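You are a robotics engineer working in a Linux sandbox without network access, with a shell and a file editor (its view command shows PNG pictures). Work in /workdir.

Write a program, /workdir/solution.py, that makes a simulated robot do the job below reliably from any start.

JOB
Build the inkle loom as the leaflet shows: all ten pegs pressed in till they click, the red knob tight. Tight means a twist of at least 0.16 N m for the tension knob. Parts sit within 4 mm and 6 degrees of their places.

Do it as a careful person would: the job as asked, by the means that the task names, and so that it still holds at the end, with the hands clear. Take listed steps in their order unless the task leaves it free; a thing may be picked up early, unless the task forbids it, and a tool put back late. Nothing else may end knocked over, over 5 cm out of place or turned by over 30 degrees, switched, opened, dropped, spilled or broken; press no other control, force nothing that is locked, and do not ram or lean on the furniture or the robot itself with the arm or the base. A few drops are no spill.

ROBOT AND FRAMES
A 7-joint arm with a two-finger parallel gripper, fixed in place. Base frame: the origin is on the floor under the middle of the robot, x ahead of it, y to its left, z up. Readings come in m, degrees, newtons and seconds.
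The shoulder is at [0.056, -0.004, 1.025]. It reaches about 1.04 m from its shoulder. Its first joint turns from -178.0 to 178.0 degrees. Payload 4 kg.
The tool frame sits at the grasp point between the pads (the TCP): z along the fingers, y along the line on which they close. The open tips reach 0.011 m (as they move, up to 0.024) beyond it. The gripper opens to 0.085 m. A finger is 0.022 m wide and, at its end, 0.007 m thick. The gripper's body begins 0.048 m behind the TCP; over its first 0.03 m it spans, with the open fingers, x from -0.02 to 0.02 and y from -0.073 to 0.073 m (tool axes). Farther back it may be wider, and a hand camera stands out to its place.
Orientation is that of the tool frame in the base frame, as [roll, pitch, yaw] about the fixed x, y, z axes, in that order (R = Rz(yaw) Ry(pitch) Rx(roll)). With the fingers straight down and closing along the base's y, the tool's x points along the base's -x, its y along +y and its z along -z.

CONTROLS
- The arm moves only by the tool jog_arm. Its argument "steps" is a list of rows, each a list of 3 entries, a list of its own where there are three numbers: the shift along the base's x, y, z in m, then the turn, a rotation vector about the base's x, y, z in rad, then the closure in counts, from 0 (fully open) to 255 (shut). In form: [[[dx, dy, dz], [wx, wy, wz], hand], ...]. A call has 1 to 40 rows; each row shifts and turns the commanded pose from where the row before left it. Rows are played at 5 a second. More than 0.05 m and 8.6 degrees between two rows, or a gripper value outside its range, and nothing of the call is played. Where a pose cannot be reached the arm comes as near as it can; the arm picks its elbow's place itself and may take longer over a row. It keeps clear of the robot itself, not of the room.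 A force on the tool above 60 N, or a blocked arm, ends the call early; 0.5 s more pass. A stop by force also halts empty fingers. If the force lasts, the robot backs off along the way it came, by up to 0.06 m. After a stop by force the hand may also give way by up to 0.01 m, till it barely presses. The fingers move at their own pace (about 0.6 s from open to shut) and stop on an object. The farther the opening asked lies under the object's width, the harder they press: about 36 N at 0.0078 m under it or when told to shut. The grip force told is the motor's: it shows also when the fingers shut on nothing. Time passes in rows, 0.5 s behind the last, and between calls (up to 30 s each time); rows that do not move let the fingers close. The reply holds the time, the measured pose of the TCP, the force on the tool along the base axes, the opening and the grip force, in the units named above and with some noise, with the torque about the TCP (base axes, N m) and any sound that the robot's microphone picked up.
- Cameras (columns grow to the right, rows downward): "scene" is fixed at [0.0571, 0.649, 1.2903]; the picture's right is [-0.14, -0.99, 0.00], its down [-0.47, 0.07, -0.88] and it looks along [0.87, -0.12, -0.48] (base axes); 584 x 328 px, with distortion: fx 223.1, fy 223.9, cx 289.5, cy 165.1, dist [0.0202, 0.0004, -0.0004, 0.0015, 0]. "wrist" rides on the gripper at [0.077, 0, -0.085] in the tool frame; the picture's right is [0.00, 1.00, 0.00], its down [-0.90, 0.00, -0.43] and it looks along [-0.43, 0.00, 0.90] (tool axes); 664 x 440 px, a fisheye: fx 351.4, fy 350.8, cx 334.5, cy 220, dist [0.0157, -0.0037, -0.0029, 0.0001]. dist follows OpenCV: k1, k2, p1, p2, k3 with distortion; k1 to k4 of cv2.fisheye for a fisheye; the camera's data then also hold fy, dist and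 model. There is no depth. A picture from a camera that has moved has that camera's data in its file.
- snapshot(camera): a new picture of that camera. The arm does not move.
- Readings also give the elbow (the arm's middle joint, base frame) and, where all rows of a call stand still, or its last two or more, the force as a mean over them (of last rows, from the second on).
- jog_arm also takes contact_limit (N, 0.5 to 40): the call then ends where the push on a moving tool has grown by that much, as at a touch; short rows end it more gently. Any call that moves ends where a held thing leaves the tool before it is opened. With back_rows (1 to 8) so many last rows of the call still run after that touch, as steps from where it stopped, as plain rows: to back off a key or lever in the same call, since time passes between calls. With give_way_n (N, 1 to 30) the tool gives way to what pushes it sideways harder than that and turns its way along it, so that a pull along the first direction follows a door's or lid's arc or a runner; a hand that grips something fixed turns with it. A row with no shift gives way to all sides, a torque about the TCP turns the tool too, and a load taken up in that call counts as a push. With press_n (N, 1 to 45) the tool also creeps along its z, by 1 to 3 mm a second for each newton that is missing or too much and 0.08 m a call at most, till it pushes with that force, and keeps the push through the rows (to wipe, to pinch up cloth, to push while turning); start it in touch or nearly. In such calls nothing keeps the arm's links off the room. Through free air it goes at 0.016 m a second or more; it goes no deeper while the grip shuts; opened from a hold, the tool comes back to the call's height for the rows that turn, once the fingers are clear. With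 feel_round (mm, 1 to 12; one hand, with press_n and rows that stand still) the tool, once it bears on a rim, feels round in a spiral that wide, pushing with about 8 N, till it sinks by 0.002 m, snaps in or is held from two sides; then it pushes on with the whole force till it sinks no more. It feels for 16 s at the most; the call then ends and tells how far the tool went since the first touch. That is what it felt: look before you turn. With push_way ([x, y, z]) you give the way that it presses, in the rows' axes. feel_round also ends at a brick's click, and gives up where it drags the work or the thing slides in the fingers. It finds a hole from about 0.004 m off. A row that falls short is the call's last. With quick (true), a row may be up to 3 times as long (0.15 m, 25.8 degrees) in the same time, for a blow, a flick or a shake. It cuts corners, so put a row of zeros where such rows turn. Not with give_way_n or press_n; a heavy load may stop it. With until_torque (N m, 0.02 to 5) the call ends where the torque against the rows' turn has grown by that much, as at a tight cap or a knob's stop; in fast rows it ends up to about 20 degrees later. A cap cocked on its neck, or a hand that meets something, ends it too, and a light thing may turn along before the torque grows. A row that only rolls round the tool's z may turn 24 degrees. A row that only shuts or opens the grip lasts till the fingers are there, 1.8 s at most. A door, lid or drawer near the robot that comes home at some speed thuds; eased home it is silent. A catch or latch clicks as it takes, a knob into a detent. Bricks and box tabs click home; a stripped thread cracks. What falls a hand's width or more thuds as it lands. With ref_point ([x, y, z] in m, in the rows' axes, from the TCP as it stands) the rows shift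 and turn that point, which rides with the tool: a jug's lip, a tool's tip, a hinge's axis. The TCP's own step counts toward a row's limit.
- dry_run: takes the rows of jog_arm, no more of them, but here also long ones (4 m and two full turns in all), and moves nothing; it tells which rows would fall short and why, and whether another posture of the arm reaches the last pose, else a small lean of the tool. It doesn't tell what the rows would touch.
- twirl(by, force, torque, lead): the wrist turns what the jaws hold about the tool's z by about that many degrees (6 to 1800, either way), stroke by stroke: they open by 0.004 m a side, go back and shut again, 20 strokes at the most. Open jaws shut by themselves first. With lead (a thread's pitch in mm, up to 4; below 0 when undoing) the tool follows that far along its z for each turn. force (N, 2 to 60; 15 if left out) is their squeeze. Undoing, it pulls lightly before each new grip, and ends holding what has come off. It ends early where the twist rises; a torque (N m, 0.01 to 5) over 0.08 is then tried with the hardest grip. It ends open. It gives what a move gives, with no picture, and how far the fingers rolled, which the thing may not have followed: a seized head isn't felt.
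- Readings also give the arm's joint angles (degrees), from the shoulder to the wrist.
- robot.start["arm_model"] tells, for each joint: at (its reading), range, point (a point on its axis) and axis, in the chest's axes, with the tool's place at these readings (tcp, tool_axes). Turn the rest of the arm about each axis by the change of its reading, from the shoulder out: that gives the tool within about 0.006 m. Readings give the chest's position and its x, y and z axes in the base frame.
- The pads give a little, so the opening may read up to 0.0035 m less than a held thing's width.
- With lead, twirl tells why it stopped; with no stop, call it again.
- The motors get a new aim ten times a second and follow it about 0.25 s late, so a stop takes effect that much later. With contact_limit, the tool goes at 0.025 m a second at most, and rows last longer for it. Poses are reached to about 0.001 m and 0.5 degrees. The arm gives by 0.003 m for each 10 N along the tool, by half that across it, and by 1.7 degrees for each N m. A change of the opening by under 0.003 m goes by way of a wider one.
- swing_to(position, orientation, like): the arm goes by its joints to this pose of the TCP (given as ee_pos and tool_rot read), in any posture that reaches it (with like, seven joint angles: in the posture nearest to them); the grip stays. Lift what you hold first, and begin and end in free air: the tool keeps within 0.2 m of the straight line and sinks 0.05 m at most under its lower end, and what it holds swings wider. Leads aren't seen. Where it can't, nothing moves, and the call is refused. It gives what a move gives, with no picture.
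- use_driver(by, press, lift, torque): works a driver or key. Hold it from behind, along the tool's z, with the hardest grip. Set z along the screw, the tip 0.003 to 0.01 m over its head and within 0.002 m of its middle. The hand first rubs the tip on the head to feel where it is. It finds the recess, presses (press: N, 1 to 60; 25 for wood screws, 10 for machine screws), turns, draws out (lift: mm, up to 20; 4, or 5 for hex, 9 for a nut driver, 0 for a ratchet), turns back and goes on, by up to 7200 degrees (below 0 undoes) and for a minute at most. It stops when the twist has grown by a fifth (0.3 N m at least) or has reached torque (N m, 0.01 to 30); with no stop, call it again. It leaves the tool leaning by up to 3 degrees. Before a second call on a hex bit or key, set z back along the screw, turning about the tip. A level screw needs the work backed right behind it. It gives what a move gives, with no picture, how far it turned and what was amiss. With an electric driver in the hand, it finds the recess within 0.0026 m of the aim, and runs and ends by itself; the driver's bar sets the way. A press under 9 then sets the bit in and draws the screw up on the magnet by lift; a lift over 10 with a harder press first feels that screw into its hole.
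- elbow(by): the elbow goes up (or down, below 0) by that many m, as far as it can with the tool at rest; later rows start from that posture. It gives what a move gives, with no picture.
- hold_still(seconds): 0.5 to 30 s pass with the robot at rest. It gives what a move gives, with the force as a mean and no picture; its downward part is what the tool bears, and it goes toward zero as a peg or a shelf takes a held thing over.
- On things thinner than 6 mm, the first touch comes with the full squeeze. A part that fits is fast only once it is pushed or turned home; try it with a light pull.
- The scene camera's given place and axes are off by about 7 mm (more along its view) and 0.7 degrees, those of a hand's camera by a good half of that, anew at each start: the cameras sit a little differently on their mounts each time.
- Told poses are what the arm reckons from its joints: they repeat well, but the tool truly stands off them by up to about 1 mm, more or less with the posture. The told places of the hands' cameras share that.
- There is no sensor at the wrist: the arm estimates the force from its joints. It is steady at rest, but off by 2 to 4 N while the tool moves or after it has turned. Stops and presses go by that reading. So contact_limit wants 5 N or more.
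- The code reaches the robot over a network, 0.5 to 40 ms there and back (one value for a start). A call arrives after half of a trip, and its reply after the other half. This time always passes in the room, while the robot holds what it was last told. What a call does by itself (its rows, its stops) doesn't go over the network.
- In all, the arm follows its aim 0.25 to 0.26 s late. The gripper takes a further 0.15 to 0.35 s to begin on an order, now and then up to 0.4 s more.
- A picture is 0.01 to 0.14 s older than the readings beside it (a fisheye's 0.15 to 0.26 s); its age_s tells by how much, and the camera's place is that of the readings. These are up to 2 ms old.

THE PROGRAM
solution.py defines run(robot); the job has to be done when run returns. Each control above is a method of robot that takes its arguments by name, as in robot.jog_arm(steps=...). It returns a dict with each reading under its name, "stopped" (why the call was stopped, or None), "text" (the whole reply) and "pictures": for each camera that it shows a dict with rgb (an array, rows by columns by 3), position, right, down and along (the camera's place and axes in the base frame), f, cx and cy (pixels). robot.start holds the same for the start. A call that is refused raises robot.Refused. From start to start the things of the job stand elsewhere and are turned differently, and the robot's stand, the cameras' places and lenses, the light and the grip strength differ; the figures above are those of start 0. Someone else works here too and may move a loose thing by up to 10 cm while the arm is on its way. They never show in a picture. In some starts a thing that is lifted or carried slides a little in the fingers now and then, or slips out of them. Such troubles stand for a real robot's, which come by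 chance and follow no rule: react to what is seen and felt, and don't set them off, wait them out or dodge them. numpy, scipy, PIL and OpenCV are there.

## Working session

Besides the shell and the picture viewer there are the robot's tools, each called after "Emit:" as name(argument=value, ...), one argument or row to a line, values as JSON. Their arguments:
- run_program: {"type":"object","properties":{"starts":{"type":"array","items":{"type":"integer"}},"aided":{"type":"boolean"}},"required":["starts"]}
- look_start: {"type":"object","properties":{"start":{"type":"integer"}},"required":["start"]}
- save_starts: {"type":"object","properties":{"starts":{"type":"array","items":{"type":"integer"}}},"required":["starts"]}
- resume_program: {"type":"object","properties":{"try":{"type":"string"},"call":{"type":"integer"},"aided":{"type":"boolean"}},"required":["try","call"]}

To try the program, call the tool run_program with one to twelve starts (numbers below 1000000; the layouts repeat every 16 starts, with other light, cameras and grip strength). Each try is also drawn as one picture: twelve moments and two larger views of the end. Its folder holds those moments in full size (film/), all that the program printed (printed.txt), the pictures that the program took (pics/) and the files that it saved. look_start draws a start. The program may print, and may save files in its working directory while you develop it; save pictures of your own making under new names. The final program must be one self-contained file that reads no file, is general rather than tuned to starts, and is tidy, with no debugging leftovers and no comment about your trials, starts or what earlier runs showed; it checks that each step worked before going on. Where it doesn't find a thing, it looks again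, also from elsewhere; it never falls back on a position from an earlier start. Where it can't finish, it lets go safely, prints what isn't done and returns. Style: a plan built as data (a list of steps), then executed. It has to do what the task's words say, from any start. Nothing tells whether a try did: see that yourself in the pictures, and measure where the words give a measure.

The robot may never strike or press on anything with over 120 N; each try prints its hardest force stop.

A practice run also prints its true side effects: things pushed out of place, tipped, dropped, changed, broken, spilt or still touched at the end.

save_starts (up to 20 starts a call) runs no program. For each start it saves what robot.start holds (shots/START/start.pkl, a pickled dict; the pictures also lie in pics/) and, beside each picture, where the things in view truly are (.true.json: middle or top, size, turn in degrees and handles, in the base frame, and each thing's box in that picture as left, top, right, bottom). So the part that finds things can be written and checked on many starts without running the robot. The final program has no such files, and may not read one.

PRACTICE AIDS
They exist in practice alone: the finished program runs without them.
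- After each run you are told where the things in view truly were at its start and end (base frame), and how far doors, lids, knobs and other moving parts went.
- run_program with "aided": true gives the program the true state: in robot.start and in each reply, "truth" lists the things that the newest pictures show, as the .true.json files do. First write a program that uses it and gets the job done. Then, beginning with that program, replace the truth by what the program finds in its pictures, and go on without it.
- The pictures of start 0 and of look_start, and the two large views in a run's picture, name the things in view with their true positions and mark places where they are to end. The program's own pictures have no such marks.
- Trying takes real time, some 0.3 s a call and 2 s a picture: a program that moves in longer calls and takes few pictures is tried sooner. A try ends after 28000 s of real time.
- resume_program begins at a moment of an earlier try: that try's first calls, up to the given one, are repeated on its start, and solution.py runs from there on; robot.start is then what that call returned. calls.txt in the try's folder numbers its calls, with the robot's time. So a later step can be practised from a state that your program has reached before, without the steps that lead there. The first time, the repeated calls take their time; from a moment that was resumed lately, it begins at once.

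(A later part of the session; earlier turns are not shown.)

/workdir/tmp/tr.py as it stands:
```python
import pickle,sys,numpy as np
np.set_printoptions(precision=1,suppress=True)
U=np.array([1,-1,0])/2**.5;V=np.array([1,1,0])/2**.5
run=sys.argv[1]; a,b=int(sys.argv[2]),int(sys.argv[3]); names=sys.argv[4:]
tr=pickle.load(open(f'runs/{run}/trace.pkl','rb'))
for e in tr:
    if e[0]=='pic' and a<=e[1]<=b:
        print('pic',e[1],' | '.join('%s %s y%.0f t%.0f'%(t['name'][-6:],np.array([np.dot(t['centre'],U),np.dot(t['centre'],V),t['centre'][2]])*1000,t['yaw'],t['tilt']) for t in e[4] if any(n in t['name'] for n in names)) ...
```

```bash
cd /workdir; f=runs/035_start84/log.txt; for k in "c625" "c696" "c757"; do n=$(grep -n "TROUBLE $k" $f | cut -d: -f1); sed -n "$((n-17)),$((n+6))p" $f | cut -c1-190; echo ----; done; cat dev/fake.py
```

```text
    pic 117 off [-0.3 -0.6 -0.4] 0.08
  fit#1227 check_hold peg [117] sup 0.80 n55 moved [0.5 0.3 0. ] [-0.5 -0.  -0. ] err [ 1.2  0.2 -0.3] yaw -104.9/76 tilt 0.5/90
    c612 t865.6  lay_down<lay_out_afresh n1  [242.6 534.5 794.6] F [-0.1 -2.3 -2.1] w14.5 q [ 43  41  14 109  36  16  98]   
    c613 t867.0  feel<lay_down n4 {'contact_limit': 9} [242.5 534.8 782.8] F [0.1 0.4 1.1] w14.5 q [ 44  42  15 110  37  14  96]   
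    c614 t868.4  grip<release n1  [242.5 534.9 782.8] F [0.7 0.6 1.5] w26.4 q [ 44  42  15 110  37  14  96]   
    c615 t869.3  release<lay_down n2  [216.4 519.2 846. ] F [1.  1.3 1.5] w26.4 q [ 46  33  13 112  33  23 100]   
    c616 t871.9  try_route<travel n10  [211.5 532.8 856.3] F [-0.3 -0.7  2.4] w84.7 q [ 38  40  -5  93  38  53 152]   
    pic 118 off [0.6 0.3 0.3] 0.25
    c619 t881.7  try_route<travel n40  [225.7 422.  866.4] F [ 1.3 -0.1  2.4] w84.7 q [ 32  29  36 116 -51  49 -27]   
    c620 t886.8  try_route<travel n22  [298.8 501.4 850.4] F [-1.3 -1.5  1.9] w84.7 q [  21   55   48   88  -71   90 -164]   
    pic 119 off [-1.9  1.3 -0.1] 0.12
  recognise#1258 peg [118, 119] 1 of 1 cpu 0.9
       [ -43.  -101.9  -27.9]  err [ 0.6  1.4 -0.7] yaw -104.3/75 tilt 0.0/90
  pick peg 2 tilt 25 w 0.014 cost 90
    c623 t898.1  try_route<change_posture n40  [ 293.7  495.8 1053.8] F [ 0.6 -0.2 -0.3] w26.4 q [ -4  32   3  74 -40  86 122]   
    c624 t899.6  try_route<change_posture n5  [ 293.1  495.2 1079.7] F [1.6 2.6 1.2] w26.4 q [ -8  31  -5  71 -36  88 157]   
    c625 t906.0 swing_to swing<change_posture n0 {'like': [-15.319753705170251, 41.58098714012131, -98.32432274019042, 92.05049025146718, 66.14947197439537, 96.47611901802875, 85.49782536291
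TROUBLE c625 p119 there is no way to go on from here
press peg 1 into the medium post: there is no way to go on from here
    c626 t910.9  try_route<travel n19  [ 289.7  616.5 1058.2] F [ 0.8  0.9 -0.7] w84.7 q [-12  42 -69  75  52  66 -33]   
    pic 120 off [ 0.8 -0.2  0.7] 0.13
  fit#1262 refit base [120] sup 1.00 n182 moved [0.4 0.  0.3] [-0. -0.  0.] at [302.5 646.9 785.1] yaw -45.17
    c629 t917.9  try_route<travel n28  [-84.  610.  866.5] F [0.4 1.2 1.3] w84.7 q [ 20  70 -85  83  72  77  81]   
    pic 121 off [ 1.6 -0.2  0.3] 0.19
----
    c682 t1013.3  try_route<travel n10  [208.7 532.7 855.5] F [-0.2 -1.2  2.9] w84.7 q [ 44  39   5  94  31  50 157]   
    pic 130 off [-1.5 -0.2  0.4] 0.24
    c685 t1023.0  try_route<travel n40  [213.5 421.9 871.2] F [ 2.1 -0.6  1.2] w84.7 q [ 60  34  62 118 -51  50 -40]   
    c686 t1026.2  try_route<travel n13  [266.9 508.  860.3] F [ 1.1 -1.4  1.8] w84.7 q [  49   52   68   97  -66   75 -114]   
    pic 131 off [-2.9 -0.1 -0.1] 0.30
  recognise#1372 peg [130, 131] 1 of 1 cpu 1.0
       [ -44.  -102.8  -26.9]  err [ 0.4  1.2 -0.4] yaw -104.5/76 tilt 0.0/90
  pick peg 2 tilt 15 w 0.014 cost 60
    c689 t1039.2  try_route<travel n40  [192.1 433.8 871.5] F [1.3 0.  1.3] w25.5 q [ 44  22  18 119   3  29 111]   
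    c690 t1040.9  try_route<travel n6  [225.2 528.4 845.8] F [ 0.7 -1.1  1.2] w25.5 q [ 37  35  10 101   8  34 130]   
    pic 132 off [-4.4  0.   0.1] 0.22
  fit#1376 confirm peg [130, 131, 132] sup 0.89 n417 moved [-0.  -0.4  0.5] [-0.8 -0.   0.2] err [0.3 0.8 0.2] yaw -104.3/76 tilt 0.8/90
  fit#1377 confirm peg [132] sup 0.95 n139 moved [ 0.3 -0.3  0. ] [-0.   0.   0.2] err [0.6 0.5 0.2] yaw -104.2/76 tilt 0.0/90
    c693 t1042.6  pick<pick n2  [236.9 534.  800.7] F [ 0.4 -1.3  3.8] w25.5 q [ 36  40  11 101   6  28 132]   
    c694 t1044.3  feel<pick n6 {'contact_limit': 9} [242.  536.7 779.8] F [ 0.1 -0.5 -2.2] w25.5 q [ 36  43  11 101   6  26 132]   
    c695 t1045.0  grip<release n1  [242.  536.9 780.3] F [ 0.1 -1.1 -2.1] w25.5 q [ 36  43  11 101   6  26 132]   
    c696 t1045.9  release<pick n2  [226.4 526.9 847.3] F [ 0.1  1.5 -2.7] w25.5 q [ 37  35  10 101   8  34 130]   
TROUBLE c696 p132 the fingers did not get round the peg
press peg 2 into the medium post: the fingers did not get round the peg
    c697 t1051.7  try_route<travel n26  [ 287.3  618.2 1056.9] F [ 1.7  1.4 -0.8] w85.3 q [ 44  28  37  77 -25  55  18]   
    pic 133 off [-2.  -0.1  0.8] 0.28
  fit#1379 refit base [133] sup 0.87 n197 moved [-0.1 -1.   0.2] [-0.  -0.   0.1] at [302.1 647.3 785.1] yaw -45.16
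    c700 t1058.5  try_route<travel n27  [208.3 532.5 852.6] F [-0.4  1.3 -1.9] w85.3 q [  81   64   79   96  -46   58 -140]   
    pic 134 off [-1.3  0.1  0.3] 0.34
----
    c743 t1132.0  try_route<travel n10  [209.1 534.2 855.6] F [ 0.4 -0.6  2.9] w84.7 q [ 40  40  -2  94  36  52 153]   
    pic 142 off [-1.   0.8  0. ] 0.23
    c746 t1141.8  try_route<travel n40  [214.3 423.5 871.5] F [ 2.7  0.3 -0.4] w84.7 q [ 55  31  55 117 -47  46 -44]   
    c747 t1144.9  try_route<travel n13  [266.9 510.1 861. ] F [ 1.1 -0.7  2.2] w84.7 q [  47   49   63   97  -63   70 -116]   
    pic 143 off [-3.3  0.8  0.3] 0.33
  recognise#1486 peg [142, 143] 1 of 1 cpu 1.0
       [ -44.2 -101.6  -28. ]  err [ 0.2  1.4 -0.9] yaw -104.6/76 tilt 0.0/90
  pick peg 2 tilt 15 w 0.014 cost 60
    c750 t1157.9  try_route<travel n40  [191.9 435.  871.5] F [0.3 1.3 0.5] w26.1 q [ 39  22  11 118   9  29 105]   
    c751 t1159.6  try_route<travel n6  [224.9 529.5 845.4] F [ 0.9 -0.8 -0.1] w26.1 q [ 34  35   4 100  14  35 124]   
    pic 144 off [-3.8  0.6  0.4] 0.30
  fit#1490 confirm peg [142, 143, 144] sup 0.92 n417 moved [ 0.1 -0.3  0.6] [-0.6 -0.  -0. ] err [ 0.4  1.1 -0.2] yaw -104.7/76 tilt 0.6/90
  fit#1491 confirm peg [144] sup 0.95 n138 moved [ 0.6 -0.1  0. ] [-0. -0. -0.] err [ 0.9  1.1 -0.2] yaw -104.7/76 tilt 0.0/90
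    c754 t1161.3  pick<pick n2  [237.6 535.3 800.1] F [ 1.1 -0.1  1.4] w26.1 q [ 32  41   5 101  15  29 123]   
    c755 t1163.0  feel<pick n6 {'contact_limit': 9} [242.2 538.7 778.8] F [-1.1 -0.1 -2.2] w26.1 q [ 32  43   5 100  16  27 123]   
    c756 t1163.7  grip<release n1  [242.  538.7 779.2] F [-1.  -0.1 -2.3] w26.1 q [ 32  43   5 100  16  27 123]   
    c757 t1164.8  release<pick n2  [226.7 529.2 847.3] F [-1.2  1.3 -0.5] w26.1 q [ 33  35   4 101  14  34 124]   
TROUBLE c757 p144 the fingers did not get round the peg
press peg 2 into the medium post: the fingers did not get round the peg
    c758 t1170.5  try_route<travel n26  [ 285.9  618.2 1057.1] F [ 0.4  1.5 -1.5] w84.7 q [ 40  27  29  77 -18  54  13]   
    pic 145 off [-3.4  1.   0.5] 0.31
  fit#1493 refit base [145] sup 1.00 n173 moved [-0.  -0.1  0.2] [-0. -0.  0.] at [302.1 647.2 785.1] yaw -45.15
    c761 t1175.7  try_route<travel n19  [-114.5  489.   865.7] F [ 0.8 -0.1 -1.9] w84.7 q [ 111   53   70   95  -38   65 -161]   
    pic 146 off [-2.   1.6 -0.8] 0.31
----
"""Kinematic stand-in for the robot with perfect sight: tests the planner on all layouts."""
import sys,glob,json,pickle,time
sys.path.insert(0,'/workdir/dev')
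for f in sorted(glob.glob('/workdir/src/p*.py')): exec(compile(open(f).read(),f,'exec'))
np.set_printoptions(precision=3,suppress=True,linewidth=200)
U=np.array([1,-1,0])/2**.5; V=np.array([1,1,0])/2**.5
uvz=lambda x: np.array([x@U,x@V,x[2]])
NAMES={'tension block':'block','brass washer':'washer','tension knob':'knob'}
def layout(s,rng=None):
    d=json.load(open('/workdir/shots/%d/pics/000_scene.true.json'%s))['things']
    b=np.array([t for t in d if t['name']=='brass washer'][0]['centre'])-0.01*U+0.15*V; b[2]=0.785
    base=pose(b,Z*-45); W={}
    for t in d:
        n=NAMES.get(t['name'],t['name'])
        if n not in REST_HEIGHT: continue
        T=pose(t['centre'],Z*t['yaw'])
        if t['tilt']>2:
            c=carry(inv(base),T[:3,3]); ax=U if c[1]<-0.2 else V
            if n=='tall post': ax=T[:3,0]*np.sign(T[:3,0]@V)
            T=turned(T,T[:3,3],ax*t['tilt'])
        off={'block':(0,-0.030,0)}.get(n,middle_of(n))
        W[n]=T@pose(-np.array(off))
    for i in range(10): W['peg %d'%i]=base@pose((-0.222-0.042*(i%5),-0.140+0.13*(i//5)+0.0295,-0.022))
    if rng is not None:
        room=Room(); room.base=base; room.lay_out(base@pose((0,-0.05,-0.034))); room.loose=W; room.note_cradles()
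        n=rng.choice(['block','knob','short post','medium post','tall post'])
        for k in range(200):
            c=carry(W[n],middle_of(n))+np.r_[rng.uniform(-0.07,0.07,2),0]; c[2]=0.751+REST_HEIGHT[n]
            T=pose(c,Z*(np.degrees(np.arctan2(W[n][1,0],W[n][0,0]))+rng.uniform(-40,40)))@pose(-middle_of(n))
            if room.gap([T],shape_of(n).points(),n,'mat','table')>0.015 and carry(inv(base),c)[1]>-0.21: W[n]=T; break
    return base,W
class Fake:
    class Refused(Exception): pass
    def __init__(s,start,rng=None):
        s.start=pickle.load(open('/workdir/shots/%d/start.pkl'%start,'rb')); s.k=Kinematics(s.start)
        s.q=np.array([s.start['joint angles']],float); s.T=s.k.forward(s.q)[0][0]; s.t=0; s.w=0.085; s.base,s.W=layout(start,rng); s.held=None; s.pics=0; s.swings=0; s.worst=99; s.b=None; s.drags=0;s.lays=0
    def reply(s,**k):
        return dict(ee_pos=s.T[:3,3].copy(),tool_rot=Rotation.from_matrix(s.T[:3,:3]).as_euler('xyz',degrees=True),grip_width=s.w,force=[0,0,0],ft_torque=[0,0,0],stopped=None,**{'joint angles':s.q[0]},**k)
    def jog_arm(s,steps,**kw):
        assert 1<=len(steps)<=40
        for d,w,h in steps:
            assert norm(d)<=0.05 and np.degrees(norm(w))<=(25.8 if kw.get('quick') else 8.6),(d,w)
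            s.T=turned(shifted(s.T,d),s.T[:3,3]+d,np.degrees(w))
            for share in (0.34,0.5,1,1):
                tools,J=s.k.forward(s.q); turn=np.cross(tools[:,:3,:3],s.T[:3,:3],axis=-2).sum(-1)/2
                e=np.c_[s.T[:3,3]-tools[:,:3,3],turn][...,None]*share; Jt=J.transpose(0,2,1)
                s.q+=np.degrees(Jt@np.linalg.solve(J@Jt+1e-6*np.eye(6),e))[...,0]
            m=s.k.margin(s.q[0]); s.worst=min(s.worst,m)
            if m<-3: print('   LIMIT',s.q[0].round())
            s.t+=0.2; o=0.0853*(1-h/255)
            if h==255 and s.held is None:
                for n,T in s.W.items():
                    if norm(carry(T,shape_of(n).points())-carry(s.T,Z*0.018),axis=-1).min()<0.012 and s.w>0.02 and len(steps)==1:
                        P=carry(inv(s.T)@T,box_points(*shape_of(n).boxes[0],0.004)); s.held=n,inv(s.T)@T; s.w=np.ptp(P[:,1]) if n not in('knob','washer') else {'knob':0.031,'washer':0.028}[n]; break
            if h<255 and s.held: s.held=None
            if s.held: s.W[s.held[0]]=s.T@s.held[1]
            else: s.w=o
        s.t+=0.5+(1.1 if len(steps)==1 and abs(o-getattr(s,'o',0))>0.003 else 0); s.o=o
        return s.reply(**({'heard':'snap'} if s.held and s.b.held and 'peg' in s.held[0] and any(n in POST_LENGTH and abs(carry(inv(T),s.W[s.held[0]][:3,3])[2]-0.0075)<0.0015 for n,T in s.W.items()) else {}))
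    def swing_to(s,position,orientation,like):
        s.T=pose(position); s.T[:3,:3]=Rotation.from_euler('xyz',orientation,degrees=True).as_matrix()
        q=np.array([like]); path=s.k.forward(np.linspace(s.q[0],q[0],20))[0]
        P=path[:,:3,3]; d=unit(P[-1]-P[0]); dev=norm((P-P[0])-np.outer(((P-P[0])@d).clip(0,norm(P[-1]-P[0])),d),axis=-1).max()
        if V_: print('   swing',s.q[0].round(),q[0].round(),'dev %.2f sink %.2f'%(dev,min(P[0,2],P[-1,2])-P[:,2].min()))
        s.t+=np.abs(q-s.q).max()/20+1; s.q=q; s.swings+=1; return s.reply()
def picture(self):
    r=self.robot; r.t+=0.7; r.pics+=1; return type('P',(),dict(tool=self.pose,b=r.b))
Arm.picture=picture
def glimpse(self):
    r=self.arm.robot; self.pilot.look(r.base[:3,3]-0.08*V,0.47,ahead=15); return r.base
Scout.glimpse_base=glimpse
def fit(shape,start,*a,**k): return Fit(start,1,100)
def knob_spin(p,T): return -min(p.b.wound,2275)
def recognise(self,kind,pictures,around,span,others,count=1):
    W=self.arm.robot.W
    c=[T for n,T in W.items() if kind_of(n)==kind and T[2,3]<0.78]
    return sorted(c,key=lambda T:norm(carry(T,middle_of(kind))-around))[:count]
Scout.recognise=recognise
_drag=Builder.drag
def drag(self,name):
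    _drag(self,name); r=self.arm.robot; r.drags+=1; T=r.W[name]; L=POST_LENGTH.get(name,0)
    ends=carry(T,[(0,0,0),(0,L,0)]); i=norm(ends-r.k.shoulder,axis=-1).argmin(); a=ends[i]-0.10*self.arm.outward(ends[i]); d=unit((ends[1-i]-a)*(1,1,0)) if L else Y
    a[2]=0.751+REST_HEIGHT[kind_of(name)]
    r.W[name]=frame(a+d*L*i,Z,np.cross(d*(1-2*i),Z))
Builder.drag=drag
_pick=Builder.pick
def pick(self,name,hold,path):
    if V_: print('   pick',name,'tilt',round(180-tilt_of(hold.tool)),'w',hold.width,'cost',round(hold.cost),'len',len(path),'t',round(self.arm.robot.t))
    _pick(self,name,hold,path)
Builder.pick=pick
_fp=Planner.free_places
def fp(self,name,holds):
    t=time.process_time(); g=_fp(self,name,holds)
    if V_: print('   free',name,len(g),'cpu %.1f'%(time.process_time()-t))
    return g
Planner.free_places=fp
_ch=Planner.choose
def ch(self,name,T,holds,goals):
    t=time.process_time(); g=_ch(self,name,T,holds,goals)
    if V_ and (g is None or time.process_time()-t>1): print('   choose',name,g is not None,'usable',sum(self.fits_in(name,T,h) for h in holds),'cpu %.1f'%(time.process_time()-t))
    return g
Planner.choose=ch
_lay=Builder.lay_down
def lay(self,goal):
    self.arm.robot.lays+=1
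    if V_: print('   lay',carry(inv(self.room.base)@goal.pose,middle_of(self.held)),round(np.degrees(np.arctan2(goal.pose[1,0],goal.pose[0,0]))+45))
    _lay(self,goal)
Builder.lay_down=lay
_print=print
def print(*a,**k):
    if a and isinstance(a[0],str) and a[0] in('twist',) + (() if V_ else ('stroke',)): return
    _print(*a,**k)
if __name__=='__main__':
    V_='-v' in sys.argv; R='-r' in sys.argv
    for s in [int(a) for a in sys.argv[1:] if a[0]!='-']:
        r=Fake(s%16,np.random.default_rng(s) if s>=16 else None); b=r.b=Builder(r); t0=time.process_time(); ts=[]
        for st in PLAN:
            t1=r.t
            if not attempt(b,st,r.Refused): print('FAILED',s,st.words); break
            ts.append(round(r.t-t1))
        print(s,'sim',round(r.t),ts,'pics',r.pics,'swings',r.swings,'lays',r.lays,'drags',r.drags,'margin',round(r.worst),'cpu',round(time.process_time()-t0),flush=True)
```

```bash
cd /workdir; sed -n 685,692p runs/035_start84/calls.txt | cut -c1-700; grep -h "    pic .* off" runs/035_start8[145]/log.txt | sed 's/\[/ /;s/\]/ /' | awk '{n=sqrt($4^2+$5^2+$6^2); printf "%.0f\n", n}' | sort -n | uniq -c; awk '/^STEP 16/,/^STEP 17/' runs/035_start84/log.txt | grep "  c[0-9]\|pic " | cut -c1-130 | head -60
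```

```text
685 1023.0 s jog_arm
686 1026.2 s jog_arm
687 1026.9 s jog_arm
688 1026.9 s snapshot
689 1039.2 s jog_arm
690 1040.9 s jog_arm
691 1041.6 s jog_arm
692 1041.6 s snapshot
    112 0
    287 1
     75 2
     33 3
      8 4
      1 6
      1 7
      1 10
    c661 t980.5  try_route<travel n12  [211.1 531.6 851.4] F [-1.9  1.2  2.2] w85.3 q [  82   67   83   96  -50   61 -136]   
    pic 126 off [ 1.3 -0.8 -0.8] 0.42
    c664 t984.0  try_route<travel n11  [270.5 507.6 856.9] F [-0.6  0.2  0.9] w85.3 q [  48   51   66   97  -66   73 -113]   
    pic 127 off [ 0.6 -0.2 -0.2] 0.25
    c667 t997.0  try_route<travel n40  [194.6 434.  867.5] F [-1.1  1.5  0. ] w25.5 q [ 43  23  17 119   4  28 110]   
    c668 t998.8  try_route<travel n6  [228.4 528.8 844.9] F [-1.8  0.4  0.8] w25.5 q [ 37  35  10 101   8  34 129]   
    pic 128 off [-1.9  0.7 -0.2] 0.12
    c671 t1000.6  pick<pick n2  [239.9 534.5 799.9] F [-1.7  0.1  1.6] w25.5 q [ 35  41   9 101   9  28 129]   
    c672 t1002.5  feel<pick n6 {'contact_limit': 9} [244.8 537.5 778.9] F [0.2 0.2 0.2] w25.5 q [ 35  43   9 101   9  26 129]   
    c673 t1003.6  grip<pick n1  [244.8 537.5 779. ] F [0.2 0.5 0.2] w14.5 q [ 35  43   9 101   9  26 129]   
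    c674 t1004.6  pick<pick n2  [244.2 537.5 839.4] F [ 0.8  1.8 -0.4] w14.5 q [ 35  37   9  98   9  34 131]   
    c675 t1005.4  try_route<travel n1  [244.1 536.3 832.7] F [-0.1  0.6  0.6] w14.5 q [ 34  38   9  99   9  33 130]   
    pic 129 off [-1.9 -0.3 -0.1] 0.20
    c678 t1006.9  lay_down<lay_out_afresh n1  [245.  537.6 794.1] F [-0.   0.4 -2. ] w14.5 q [ 32  42   7  99   8  30 131]   
    c679 t1008.2  feel<lay_down n4 {'contact_limit': 9} [244.8 537.4 781.6] F [ 0.6 -0.9  1.5] w14.5 q [ 32  43   7  99   8  28 13
    c680 t1009.6  grip<release n1  [244.7 537.3 781.5] F [ 0.7 -1.1  2.1] w26.4 q [ 32  43   7  99   8  28 130]   
    c681 t1010.6  release<lay_down n2  [230.7 528.7 850.6] F [-0.5 -0.6  1.1] w26.4 q [ 34  35   8  99   8  37 131]   
    c682 t1013.3  try_route<travel n10  [208.7 532.7 855.5] F [-0.2 -1.2  2.9] w84.7 q [ 44  39   5  94  31  50 157]   
    pic 130 off [-1.5 -0.2  0.4] 0.24
    c685 t1023.0  try_route<travel n40  [213.5 421.9 871.2] F [ 2.1 -0.6  1.2] w84.7 q [ 60  34  62 118 -51  50 -40]   
    c686 t1026.2  try_route<travel n13  [266.9 508.  860.3] F [ 1.1 -1.4  1.8] w84.7 q [  49   52   68   97  -66   75 -114]   
    pic 131 off [-2.9 -0.1 -0.1] 0.30
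    c689 t1039.2  try_route<travel n40  [192.1 433.8 871.5] F [1.3 0.  1.3] w25.5 q [ 44  22  18 119   3  29 111]   
    c690 t1040.9  try_route<travel n6  [225.2 528.4 845.8] F [ 0.7 -1.1  1.2] w25.5 q [ 37  35  10 101   8  34 130]   
    pic 132 off [-4.4  0.   0.1] 0.22
    c693 t1042.6  pick<pick n2  [236.9 534.  800.7] F [ 0.4 -1.3  3.8] w25.5 q [ 36  40  11 101   6  28 132]   
    c694 t1044.3  feel<pick n6 {'contact_limit': 9} [242.  536.7 779.8] F [ 0.1 -0.5 -2.2] w25.5 q [ 36  43  11 101   6  26 132]  
    c695 t1045.0  grip<release n1  [242.  536.9 780.3] F [ 0.1 -1.1 -2.1] w25.5 q [ 36  43  11 101   6  26 132]   
    c696 t1045.9  release<pick n2  [226.4 526.9 847.3] F [ 0.1  1.5 -2.7] w25.5 q [ 37  35  10 101   8  34 130]   
    c697 t1051.7  try_route<travel n26  [ 287.3  618.2 1056.9] F [ 1.7  1.4 -0.8] w85.3 q [ 44  28  37  77 -25  55  18]   
    pic 133 off [-2.  -0.1  0.8] 0.28
    c700 t1058.5  try_route<travel n27  [208.3 532.5 852.6] F [-0.4  1.3 -1.9] w85.3 q [  81   64   79   96  -46   58 -140]   
    pic 134 off [-1.3  0.1  0.3] 0.34
    c703 t1062.0  try_route<travel n11  [268.2 508.2 857.4] F [ 2.2  0.4 -2.9] w85.3 q [  46   49   61   97  -63   69 -115]   
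    pic 135 off [-1.2  0.3 -0.2] 0.21
    c706 t1074.9  try_route<travel n40  [193.5 434.2 867.9] F [ 0.7  0.8 -1.1] w26.7 q [ 37  22   8 119  12  28 103]   
    c707 t1076.6  try_route<travel n6  [226.5 529.7 845.6] F [ 0.1  1.1 -2.1] w26.7 q [ 32  35   3 101  15  35 124]   
    pic 136 off [-2.5  0.6 -0.6] 0.29
    c710 t1078.3  pick<pick n2  [237.4 535.4 800.3] F [ 0.7  0.6 -1.4] w26.7 q [ 32  40   4 101  16  29 123]   
    c711 t1080.0  feel<pick n6 {'contact_limit': 9} [243.3 537.9 779.5] F [-0.6 -0.3  0.7] w26.7 q [ 32  43   4 100  17  27 122]  
    c712 t1081.2  grip<pick n1  [242.7 538.4 779.8] F [-1.  -0.9  0.2] w14.8 q [ 32  43   4 100  17  27 122]   
    c713 t1082.2  pick<pick n2  [242.7 538.  839.7] F [-0.6 -0.7  0.3] w14.8 q [ 30  37   2  98  16  35 124]   
    c714 t1083.0  try_route<travel n1  [243.7 537.3 833.1] F [-0.9 -0.5 -0.7] w14.8 q [ 30  37   2  99  16  34 124]   
    pic 137 off [-2.   0.7  0.8] 0.14
    c717 t1084.5  lay_down<lay_out_afresh n1  [243.5 536.6 794.8] F [-0.6  0.2 -0.9] w14.8 q [ 31  41   4 100  15  29 124]   
    c718 t1085.8  feel<lay_down n4 {'contact_limit': 9} [243.6 536.3 782.4] F [-0.5  0.8  1.8] w14.8 q [ 31  43   4 100  15  27 12
    c719 t1086.9  grip<release n1  [243.5 536.3 782.3] F [-0.   0.7  1.4] w26.4 q [ 31  43   4 100  15  27 124]   
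    c720 t1088.0  release<lay_down n2  [228.  527.9 850.7] F [-0.6  0.5  1. ] w26.4 q [ 31  34   2 100  15  36 124]   
    c721 t1090.5  try_route<travel n10  [207.7 532.4 855.4] F [ 0.8 -1.5  2.2] w85.3 q [ 40  40  -2  94  37  52 152]   
    pic 138 off [-1.7 -0.1  0.1] 0.25
    c724 t1100.3  try_route<travel n40  [212.2 422.1 871.7] F [1.4 1.1 0.8] w85.3 q [ 56  30  54 118 -47  45 -45]   
    c725 t1103.5  try_route<travel n13  [266.3 507.6 860.3] F [ 1.6 -0.1  1.4] w85.3 q [  47   48   62   98  -62   70 -115]   
    pic 139 off [-3.2 -0.5 -0.3] 0.24
    c728 t1116.5  try_route<travel n40  [194.1 435.9 871.5] F [-0.4  0.8  1.9] w26.7 q [ 38  22  10 118  10  29 105]   
    c729 t1118.2  try_route<travel n6  [226.8 531.8 846.3] F [-0.2  1.5  1.4] w26.7 q [ 33  35   4 100  14  35 125]   
    pic 140 off [-1.4  1.8  0. ] 0.22
    c732 t1119.9  pick<pick n2  [238.7 536.6 799.9] F [ 0.6 -1.2  2.2] w26.7 q [ 32  41   4 100  15  29 123]   
    c733 t1121.7  feel<pick n6 {'contact_limit': 9} [243.3 539.7 779.2] F [-0.7  1.  -1. ] w26.7 q [ 32  43   5 100  16  27 123]  
    c734 t1122.8  grip<pick n1  [243.4 539.7 779.1] F [-1.1  1.4 -0.8] w14.8 q [ 32  43   5 100  16  27 123]   
    c735 t1123.8  pick<pick n2  [243.1 539.8 840.2] F [-1.4  0.3 -1.6] w14.8 q [ 30  37   2  98  16  35 125]   
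```

```bash
cd /workdir; for r in 81 84 85; do grep -B3 "    pic .* off" runs/035_start$r/log.txt | awk '/pic .* off/{l=$0; gsub(/\[|\]/," ",l); split(l,a," "); n=sqrt(a[4]^2+a[5]^2+a[6]^2); if(n>5){print p2; print p1; print $0; print ""}} {p2=p1; p1=$0}' | cut -c1-200; done; grep -c SHORT runs/035_start8*/log.txt; f=runs/035_start82/log.txt; grep -n "TROUBLE\|^STEP" $f | cut -c1-150;  awk '/^STEP 4/,/TROUBLE/' $f | cut -c1-330 | head -24
```

```text
    c78 t124.4  grip<release n1  [345.2 663.  831.3] F [-1.4 -0.3  0.4] w46.1 q [18 63 -2 40  1 75 15]   
    c79 t125.3  release<set_washer n2  [343.2 655.2 893. ] F [0.7 0.7 0.1] w46.1 q [18 60 -2 35  1 84 14]   
    pic 22 off [-1.1 -5.4 -8.5] 1.37

STEP 3 start the knob on the stud call 81 t 126.0 cpu 26
    c82 t129.3  try_route<travel n10  [ 56.4 386.9 842.3] F [-1.1  0.5 -0.6] w84.7 q [112  38  52 135  24  18 -84]   
    pic 23 off [-0.6 -3.7 -4.9] 1.23

    c324 t495.8  grip<release n1  [199.9 644.  885.9] F [-0.4  3.9 -2.5] w60.5 q [  23   36    1  114 -133   22  -30]   
    c325 t496.8  release<set_post n2  [200.5 588.8 928.1] F [ 0.1  2.3 -1. ] w60.5 q [  16   26   -4  121 -125   18  -36]   
    pic 69 off [ 1.9 -3.1 -5.5] 1.29

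runs/035_start81/log.txt:0
runs/035_start82/log.txt:4
runs/035_start84/log.txt:0
runs/035_start85/log.txt:0
runs/035_start86/log.txt:0
runs/035_start87/log.txt:0
1:STEP 0 find the base and the parts call 0 t 0 cpu 0
53:STEP 1 set the tension block over the stud call 36 t 47.0 cpu 22
80:STEP 2 put the washer on the stud call 58 t 88.6 cpu 24
108:STEP 3 start the knob on the stud call 81 t 116.4 cpu 26
138:STEP 4 turn the knob tight call 106 t 145.0 cpu 30
154:TROUBLE c115 p29 the arm did not get where it was sent
157:TROUBLE c116 p29 the arm did not get where it was sent
160:TROUBLE c117 p29 the arm did not get where it was sent
165:TROUBLE c118 p29 the arm did not get where it was sent
168:TROUBLE c119 p29 the arm did not get where it was sent
173:TROUBLE c120 p29 the arm did not get where it was sent
STEP 4 turn the knob tight call 106 t 145.0 cpu 30
    c107 t149.3  try_route<travel n16  [396.1 614.7 911.2] F [ 0.5  0.4 -0.4] w51.2 q [   1   67  -58   34 -129  -94  164]   
    pic 28 off [-0.2 -0.2  0.1] 0.16
  fit#533 refit base [28] sup 1.00 n592 moved [-1.1  0.2 -0.2] [-0.  0.  0.] at [349.4 595.7 785. ] yaw -44.89
  fit#534 check_seat knob [28] sup 0.83 n108 moved [-1.   0.2  0.3] [ 0.  -0.2 -0. ] err [-0.9  0.1 -0.2] yaw -44.9/101 tilt 0.2/0
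    c110 t151.0  tighten_knob<attempt n2  [395.3 615.5 863.8] F [0.6 1.  0.8] w51.2 q [  -1   69  -58   40 -128  -88  161]   
    c111 t152.7  feel<tighten_knob n6 {'contact_limit': 9} [395.6 615.3 840.7] F [-0.1 -1.   0.1] w51.2 q [  -2   70  -58   42 -127  -85  160]   
    c112 t154.7  wind<tighten_knob n10 {'quick': np.True_} [395.3 615.5 841. ] F [-1.3 -0.  -0.4] w51.2 q [  -3   83  -98   42  -88 -101  175]   SHORT , approached as far as the arm can: row 2 (row 2: joint 7 at its end (1 is at the shoulder); short by 0.0 m and 11.0 degrees)
joints allow a turn about the tool's z of: [350.0, 0.0]
chest position: [-
    pic 29 off [ 0.1 -0.2 -0.4] 139.20
  fit#536 refit base [29] sup 0.81 n615 moved [ 0.2 -0.  -0. ] [-0.  0. -0.] at [349.6 595.6 785.2] yaw -44.90
  fit#537 tighten_knob knob [29] sup 0.82 n111 moved [-0.9  0.1  0. ] [ 0. -0. -0.] err [-0.6 -0.1 -0.2] yaw -44.9/101 tilt 0.0/0
    c115 t156.2  tighten_knob<attempt n6  [395.5 615.5 841.2] F [-1.3 -0.  -0.3] w51.2 q [  -3   83  -98   42  -88 -101  175]   SHORT , approached as far as the arm can: row 1 (row 1: joint 7 at its end (1 is at the shoulder); short by 0.0 m and 8.0 degrees)
joints allow a turn about the tool's z of: [350.0, 0.0]
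chest position: [-0
TROUBLE c115 p29 the arm did not get where it was sent
```

```bash
cd /workdir; grep -h -B8 -A3 "pic 22 off" runs/035_start84/log.txt | cut -c1-400; echo; grep -h -B8 -A12 "pic 69 off" runs/035_start85/log.txt | cut -c1-400; grep -h "feel_round" runs/03*/log.txt | cut -c1-260 | head -30
```

```text
    pic 21 off [ 0.2  0.3 -0.4] 0.26
  fit#439 check_hold washer [21] sup 0.86 n58 moved [ 0.1  0.2 -0.6] [ 0.2 -0.7  0. ] err [ 0.3 -0.6 -0.4] yaw 14.9/-33 tilt 0.6/0
  fit#440 refit base [21] sup 0.94 n625 moved [ 0.3 -0.9 -0. ] [0.  0.  0.1] at [300.2 644.8 784.8] yaw -45.00
    c75 t103.7  lower<set_washer n1  [346.5 664.8 843.5] F [ 2.5 -1.6 -1.1] w26.1 q [19 66 -2 31  2 84 16]   
    c76 t105.1  feel<lower n4 {'contact_limit': 9} [345.8 665.3 837.7] F [-1.1 -1.3  0.3] w26.1 q [19 67 -2 31  2 83 15]  stopped in row 4: the force on the tool changed by as much as was asked; the commanded pos 
    c77 t122.8  lower<set_washer n5 {'press_n': 12, 'feel_round': 3, 'push_way': [0, 0, -1]} [344.7 662.9 831.3] F [-0.8 -0.6  7.8] w26.1 q [18 63 -2 40  1 75 15]   
    c78 t124.4  grip<release n1  [345.2 663.  831.3] F [-1.4 -0.3  0.4] w46.1 q [18 63 -2 40  1 75 15]   
    c79 t125.3  release<set_washer n2  [343.2 655.2 893. ] F [0.7 0.7 0.1] w46.1 q [18 60 -2 35  1 84 14]   
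    pic 22 off [-1.1 -5.4 -8.5] 1.37
  fit#442 refit base [22] sup 1.00 n637 moved [-0.   0.1 -0.1] [-0.   0.  -0.1] at [300.2 644.9 784.8] yaw -45.11
  fit#443 check_seat washer [22] sup 1.00 n40 moved [-0.6  0.2  0.5] [-0.3  0.3  0. ] err [0.6 0.4 0.3] yaw -45.1/-34 tilt 0.5/0
STEP 3 start the knob on the stud call 81 t 126.0 cpu 26

    pic 68 off [-1.1  0.3 -0.3] 0.38
  fit#778 check_hold tall post [68] sup 0.79 n210 moved [-0.4  0.9 -1.5] [-1.5  0.  -0.5] err [-0.7  1.  -1.9] yaw -45.9/-45 tilt 88.5/90
  fit#779 refit base [68] sup 0.82 n154 moved [-0.  -0.9 -0.1] [-0.  -0.   0.1] at [249.1 643.6 784. ] yaw -45.49
    c321 t473.2  lower<set_post n1  [198.  645.2 919.7] F [ 2.6 -1.1  2.5] w40.0 q [  16   32  -10  112 -125   13  -36]   
    c322 t474.7  feel<lower n9 {'contact_limit': 9} [198.8 645.4 911.7] F [-0.8  3.7 -0.8] w40.0 q [  17   33   -8  112 -126   14  -35]  stopped in row 5: the force on the tool changed by as much as was asked; the commanded pos 
    c323 t493.9  lower<set_post n5 {'press_n': 12, 'feel_round': 3, 'push_way': [0, 0, -1]} [200.  643.9 886. ] F [0.2 3.3 5.5] w40.0 q [  23   36    1  114 -134   22  -30]   
    c324 t495.8  grip<release n1  [199.9 644.  885.9] F [-0.4  3.9 -2.5] w60.5 q [  23   36    1  114 -133   22  -30]   
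    c325 t496.8  release<set_post n2  [200.5 588.8 928.1] F [ 0.1  2.3 -1. ] w60.5 q [  16   26   -4  121 -125   18  -36]   
    pic 69 off [ 1.9 -3.1 -5.5] 1.29
  fit#781 refit base [69] sup 0.82 n247 moved [ 0.1 -0.1 -0.1] [-0.  -0.   0.1] at [249.1 643.6 784. ] yaw -45.36
  fit#782 check_seat tall post [69] sup 0.95 n318 moved [ 0.2  0.1 -0.1] [ 0.1  0.3 -0.1] err [-1.3 -0.9 -1.2] yaw -45.0/-45 tilt 90.1/90
STEP 8 press peg 1 into the short post call 327 t 497.5 cpu 46
    c328 t500.6  try_route<travel n7  [  3.2 622.5 861.2] F [ 0.7  3.5 -2.4] w85.2 q [  42   54  -32   66 -140  -76  -38]   
    pic 70 off [ 1.4 -2.  -3.6] 0.94
    c331 t503.7  try_route<travel n4  [ 53.3 605.7 858.7] F [-0.3  3.4  1.4] w85.2 q [   9   52  -51   85 -148  -52   -9]   
    pic 71 off [ 0.5 -1.3 -2.3] 0.56
  recognise#813 peg [70, 71] 1 of 1 cpu 1.0
       [-222.4   -9.4  -22.3]  err [-0.9 -0.1 -1.4] yaw -44.8/-45 tilt 0.0/90
  pick peg 9 tilt 15 w 0.014 cost 0
    c334 t506.6  try_route<travel n2  [ 28.  603.2 845.2] F [-0.8  2.3 -1.4] w25.6 q [  26   42  -34   95 -141  -39  -34]   
    pic 72 off [ 0.2 -0.2 -1.1] 0.58
    c74 t116.1  lower<set_washer n5 {'press_n': 12, 'feel_round': 3, 'push_way': [0, 0, -1]} [392.4 663.7 832.2] F [1.2 1.  8.1] w26.0 q [  8  65 -27  42  27  70 -22]  stopped in row 5: it sank and bears again, or is held from two sides; the commanded pose i 
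    c420 t591.5  lower<set_post n5 {'press_n': 12, 'feel_round': 3, 'push_way': [0, 0, -1]} [301.7 646.3 886.2] F [-1.3  2.3  6.3] w40.0 q [  13   40    4  104 -104   27  -52]   
    c93 t124.5  lower<set_washer n5 {'press_n': 12, 'feel_round': 3, 'push_way': [0, 0, -1]} [344.5 564.3 830.5] F [-0.4 -0.3  7.6] w26.0 q [16 51  3 68 -3 61 -8]  stopped in row 5: it sank and bears again, or is held from two sides; the commanded pose i 
    c441 t610.5  lower<set_post n5 {'press_n': 12, 'feel_round': 3, 'push_way': [0, 0, -1]} [199.9 741.  887.5] F [0.1 0.6 4.9] w40.0 q [ -2  56 -54  93 -77 -25 -68]   
    c84 t137.3  lower<set_block n5 {'press_n': 12, 'feel_round': 3, 'push_way': [0, 0, -1]} [289.3 662.3 814.6] F [ 0.3 -1.7  7.5] w34.0 q [ 30  63  24  47 -25  74 124]  stopped in row 5: it sank and bears again, or is held from two sides; the commanded pose i
    c303 t424.7  lower<set_post n5 {'press_n': 12, 'feel_round': 3, 'push_way': [0, 0, -1]} [385.4 597.2 890. ] F [-1.1 -1.6  2.7] w40.0 q [-17  44 -26  98 -58  17 -79]  stopped in row 5: it sank and bears again, or is held from two sides; the commanded pose i
    c77 t113.7  lower<set_washer n5 {'press_n': 12, 'feel_round': 3, 'push_way': [0, 0, -1]} [393.7 615.2 830.2] F [ 0.7 -0.3  7. ] w26.0 q [  -2   71  -59   43 -125  -85  151]  stopped in row 5: it sank and bears again, or is held from two sides; the commande
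    c77 t122.8  lower<set_washer n5 {'press_n': 12, 'feel_round': 3, 'push_way': [0, 0, -1]} [344.7 662.9 831.3] F [-0.8 -0.6  7.8] w26.1 q [18 63 -2 40  1 75 15]   
    c104 t164.6  lower<set_washer n5 {'press_n': 12, 'feel_round': 3, 'push_way': [0, 0, -1]} [294.9 662.3 830.7] F [-1.7  0.4  9.2] w26.0 q [22 60 -3 48  3 72 10]  stopped in row 5: it sank and bears again, or is held from two sides; the commanded pose i 
    c323 t493.9  lower<set_post n5 {'press_n': 12, 'feel_round': 3, 'push_way': [0, 0, -1]} [200.  643.9 886. ] F [0.2 3.3 5.5] w40.0 q [  23   36    1  114 -134   22  -30]   
    c79 t122.9  lower<set_washer n5 {'press_n': 12, 'feel_round': 3, 'push_way': [0, 0, -1]} [394.4 662.9 831.4] F [-0.4 -0.7  7. ] w26.0 q [13 62 -3 43  0 68 20]  stopped in row 5: it sank and bears again, or is held from two sides; the commanded pose i 
```

```bash
cd /workdir; f=runs/035_start81/log.txt; grep -n "TROUBLE" $f | cut -c1-150; n=$(grep -n "TROUBLE" $f | head -1| cut -d: -f1); sed -n "$((n-16)),$((n+16))p" $f | cut -c1-190; python3 tmp/tr.py 035_start81 23 30 knob;  f=runs/035_start87/log.txt; grep -n "TROUBLE" $f | cut -c1-150; n=$(grep -n "TROUBLE" $f | sed -n 2p| cut -d: -f1); sed -n "$((n-22)),$((n+1))p" $f | cut -c1-190; python3 tmp/tr.py 035_start87 20 40 washer
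```

```text
124:TROUBLE c94 p25 the fingers did not get round the knob
    c81 t109.2  try_route<travel n6  [303.3 389.5 856. ] F [-0.5 -1.5  1.9] w84.8 q [ 57  30  44 130   8   6 -20]   
    pic 23 off [ 0.3 -0.2  0.1] 0.34
    c84 t111.8  try_route<travel n6  [338.9 365.1 861.7] F [-1.3 -3.5  1. ] w84.8 q [ -5  22  -5 126 -15  11 -15]   
    pic 24 off [-0.3 -0.4 -0.3] 0.19
  recognise#512 knob [23, 24] 1 of 1 cpu 2.0
       [  97.2 -200.1  -25.8]  err [ 0.2  0.3 -0. ] yaw 0.1/26 tilt 0.0/0
  pick knob tilt 0 w 0.031 cost 0
    c87 t117.0  try_route<travel n3  [347.8 395.4 846. ] F [-1.  -2.4 -0.5] w50.8 q [ 10  34   9  99  -6  46 -28]   
    pic 25 off [-0.1 -0.1 -0.2] 0.30
  fit#516 confirm knob [23, 24, 25] sup 0.85 n325 moved [-0.  -0.2 -0.4] [-0.2 -0.2  0. ] err [ 0.   0.1 -0.3] yaw 0.1/26 tilt 0.3/0
  fit#517 confirm knob [25] sup 0.84 n108 moved [ 0.1 -0.2  0. ] [-0. -0. -0.] err [ 0.1 -0.1 -0.3] yaw 0.1/26 tilt 0.0/0
    c90 t118.7  pick<pick n2  [347.  394.6 797. ] F [-0.  -2.5  0.5] w50.8 q [  9  39   8 102  -8  40 -27]   
    c91 t120.4  feel<pick n6 {'contact_limit': 9} [347.2 394.8 774.9] F [-0.4  0.1  1.8] w50.8 q [  9  42   7 102  -8  37 -26]   
    c92 t122.0  grip<pick n1  [347.2 394.8 775.1] F [-0.7  0.   1.6] w0.0 q [  9  42   7 102  -8  37 -26]   
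    c93 t123.3  grip<release n1  [347.2 394.8 775.1] F [-0.9 -0.6  0.9] w51.2 q [  9  42   7 102  -8  37 -26]   
    c94 t124.2  release<pick n2  [347.1 395.5 845.8] F [-1.5  1.2  0. ] w51.2 q [ 10  34   8  99  -7  47 -28]   
TROUBLE c94 p25 the fingers did not get round the knob
start the knob on the stud: the fingers did not get round the knob
    c95 t126.3  try_route<travel n8  [ 238.2  564.9 1056. ] F [ 0.8 -0.3  0.7] w85.2 q [20 18 -6 90  3 48 -3]   
    pic 26 off [-0.1 -0.5  0. ] 0.14
  fit#519 refit base [26] sup 0.99 n550 moved [-0.6  0.1  0.1] [-0. -0.  0.] at [249.7 595.8 785. ] yaw -45.01
    c98 t129.1  try_route<travel n7  [302.5 389.3 855.1] F [-1.4  2.3  1.6] w85.2 q [ 50  28  35 129  46   9 -58]   
    pic 27 off [-0.1 -0.3 -0.4] 0.17
    c101 t131.6  try_route<travel n6  [339.6 365.7 860.5] F [-1.6  0.6 -0.2] w85.2 q [-13  23 -16 125  12  11 -42]   
    pic 28 off [ 0.4  0.3 -0.4] 0.32
  recognise#592 knob [27, 28] 1 of 1 cpu 1.9
       [ 151.4 -187.3  -26. ]  err [0.1 0.5 0. ] yaw -0.0/23 tilt 0.0/0
  pick knob tilt 0 w 0.031 cost 0
    c104 t136.8  try_route<travel n3  [401.1 408.5 846.2] F [-1.2  0.5  0.2] w51.2 q [ -5  40  -8  89   6  52 -36]   
    pic 29 off [-0.2 -0.2 -0.4] 0.28
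  fit#596 confirm knob [27, 28, 29] sup 0.83 n326 moved [ 0.1  0.  -0.2] [-0.3  0.  -0. ] err [ 0.2  0.6 -0.1] yaw -0.0/23 tilt 0.3/0
  fit#597 confirm knob [29] sup 0.83 n108 moved [ 0.1 -0.1  0. ] [-0. -0.  0.] err [ 0.2  0.5 -0.1] yaw -0.0/23 tilt 0.0/0
    c107 t138.5  pick<pick n2  [400.7 409.2 797.6] F [-0.6  1.6  1.5] w51.2 q [ -4  44  -7  91   7  45 -36]   
pic 23 n knob [347.2 395.3 759. ] y26 t0
pic 24 n knob [347.2 395.3 759. ] y26 t0
pic 25 n knob [347.2 395.3 759. ] y26 t0
pic 26 n knob [400.9 408.  759. ] y23 t0
pic 27 n knob [400.9 408.  759. ] y23 t0
pic 28 n knob [400.9 408.  759. ] y23 t0
pic 29 n knob [400.9 408.  759. ] y23 t0
pic 30 n knob [294.2 616.6 846. ] y8 t1
101:TROUBLE c76 p21 the washer has shifted in the fingers
129:TROUBLE c100 p26 the fingers did not get round the washer
150:TROUBLE c117 p30 the fingers did not get round the washer
171:TROUBLE c134 p34 the fingers did not get round the washer
192:TROUBLE c151 p38 the fingers did not get round the washer
    pic 23 off [-0.2 -0.6  0.6] 0.14
  fit#447 check_hold washer [23] sup 0.74 n57 moved [ 0.2  0.8 -0.5] [ 0.3 -0.9  0. ] err [-0.   0.6 -0. ] yaw 15.0/-31 tilt 0.9/1
    c83 t127.0  lay_down<recover n1  [209.6 545.3 787.8] F [-1.1  1.1 -1.8] w26.0 q [ 20  47 -11  87  11  48   0]   
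    c84 t128.3  feel<lay_down n4 {'contact_limit': 9} [209.2 544.6 775.3] F [-0.1  0.2  1.1] w26.0 q [ 20  48 -11  87  11  46   0]   
    c85 t129.5  grip<release n1  [209.1 544.5 775.3] F [-0.4 -0.2  1.1] w46.0 q [ 20  48 -11  87  11  46   0]   
    c86 t130.5  release<lay_down n2  [209.6 546.  846.3] F [-0.1 -1.8  0.3] w46.0 q [ 20  42 -12  84  10  55   1]   
    c87 t132.1  try_route<travel n4  [171.7 523.1 851.4] F [ 2.2 -1.3  2.2] w84.7 q [ 63  32  28 118  33  13 -43]   
    pic 24 off [ 0.5  0.4 -0.5] 0.27
    c90 t134.8  try_route<travel n5  [228.5 504.1 852. ] F [-0.2 -1.3  1.4] w84.7 q [-20  38 -42 116  13  11   0]   
    pic 25 off [ 0.7 -0.   0.6] 0.10
  recognise#456 washer [24, 25] 1 of 1 cpu 0.4
       [ -38.9 -102.9  -32.5]  err [ 0.7 -0.5 -0.8] yaw -0.0/-30 tilt 0.0/0
  pick washer tilt 0 w 0.028 cost 60
    c93 t138.7  try_route<travel n4  [211.1 544.2 845.9] F [ 0.2 -1.6  0.4] w46.0 q [ 17  42 -16  85  12  54 -16]   
    pic 26 off [ 0.6  0.1 -0. ] 0.35
  fit#460 confirm washer [24, 25, 26] sup 0.95 n226 moved [-0.  -0.  -0.2] [ 0.3 -0.7  0. ] err [ 0.7 -0.5 -1. ] yaw -0.0/-30 tilt 0.8/0
  fit#461 confirm washer [26] sup 0.93 n76 moved [-0.  -0.1 -0. ] [ 0. -0.  0.] err [ 0.7 -0.6 -1. ] yaw -0.0/-30 tilt 0.0/0
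    c96 t140.6  pick<pick n2  [209.9 543.8 796.6] F [ 1.3 -0.4  1.2] w46.0 q [ 18  46 -14  87  14  48 -18]   
    c97 t142.3  feel<pick n6 {'contact_limit': 9} [210.  543.6 774.7] F [-2.1 -1.3  1. ] w46.0 q [ 19  49 -13  88  14  46 -18]   
    c98 t143.9  grip<pick n1  [210.2 544.2 776.8] F [-0.7 -1.4  3.3] w0.0 q [ 19  48 -13  88  14  46 -18]   
    c99 t145.7  grip<release n1  [210.  543.9 776.7] F [-0.4 -1.   0.5] w46.0 q [ 18  48 -14  88  14  46 -18]   
    c100 t146.8  release<pick n2  [210.2 543.6 845.3] F [ 0.7 -1.8 -1. ] w46.0 q [ 18  42 -15  85  12  54 -16]   
TROUBLE c100 p26 the fingers did not get round the washer
put the washer on the stud: the fingers did not get round the washer
pic 20 washer [260.2 495.  760. ] y-45 t0
pic 21 washer [296.3 664.  829. ] y-31 t1
pic 22 washer [ 242.5  621.5 1036. ] y-42 t26
pic 23 washer [209.3 544.5 805. ] y-31 t1
pic 24 washer [209.3 544.5 752. ] y-30 t0
pic 25 washer [209.3 544.5 752. ] y-30 t0
pic 26 washer [209.3 544.5 752. ] y-30 t0
pic 27 washer [207.2 545.2 752. ] y-31 t0
pic 28 washer [207.2 545.2 752. ] y-31 t0
pic 29 washer [207.2 545.2 752. ] y-31 t0
pic 30 washer [207.2 545.2 752. ] y-31 t0
pic 31 washer [208.6 545.2 752. ] y-32 t0
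pic 32 washer [208.6 545.2 752. ] y-32 t0
pic 33 washer [208.6 545.2 752. ] y-32 t0
pic 34 washer [208.6 545.2 752. ] y-32 t0
pic 35 washer [203.6 548.7 752. ] y-31 t0
pic 36 washer [203.6 548.7 752. ] y-31 t0
pic 37 washer [203.6 548.7 752. ] y-31 t0
pic 38 washer [203.6 548.7 752. ] y-31 t0
pic 39 washer [203.6 548.7 752. ] y-31 t0
```

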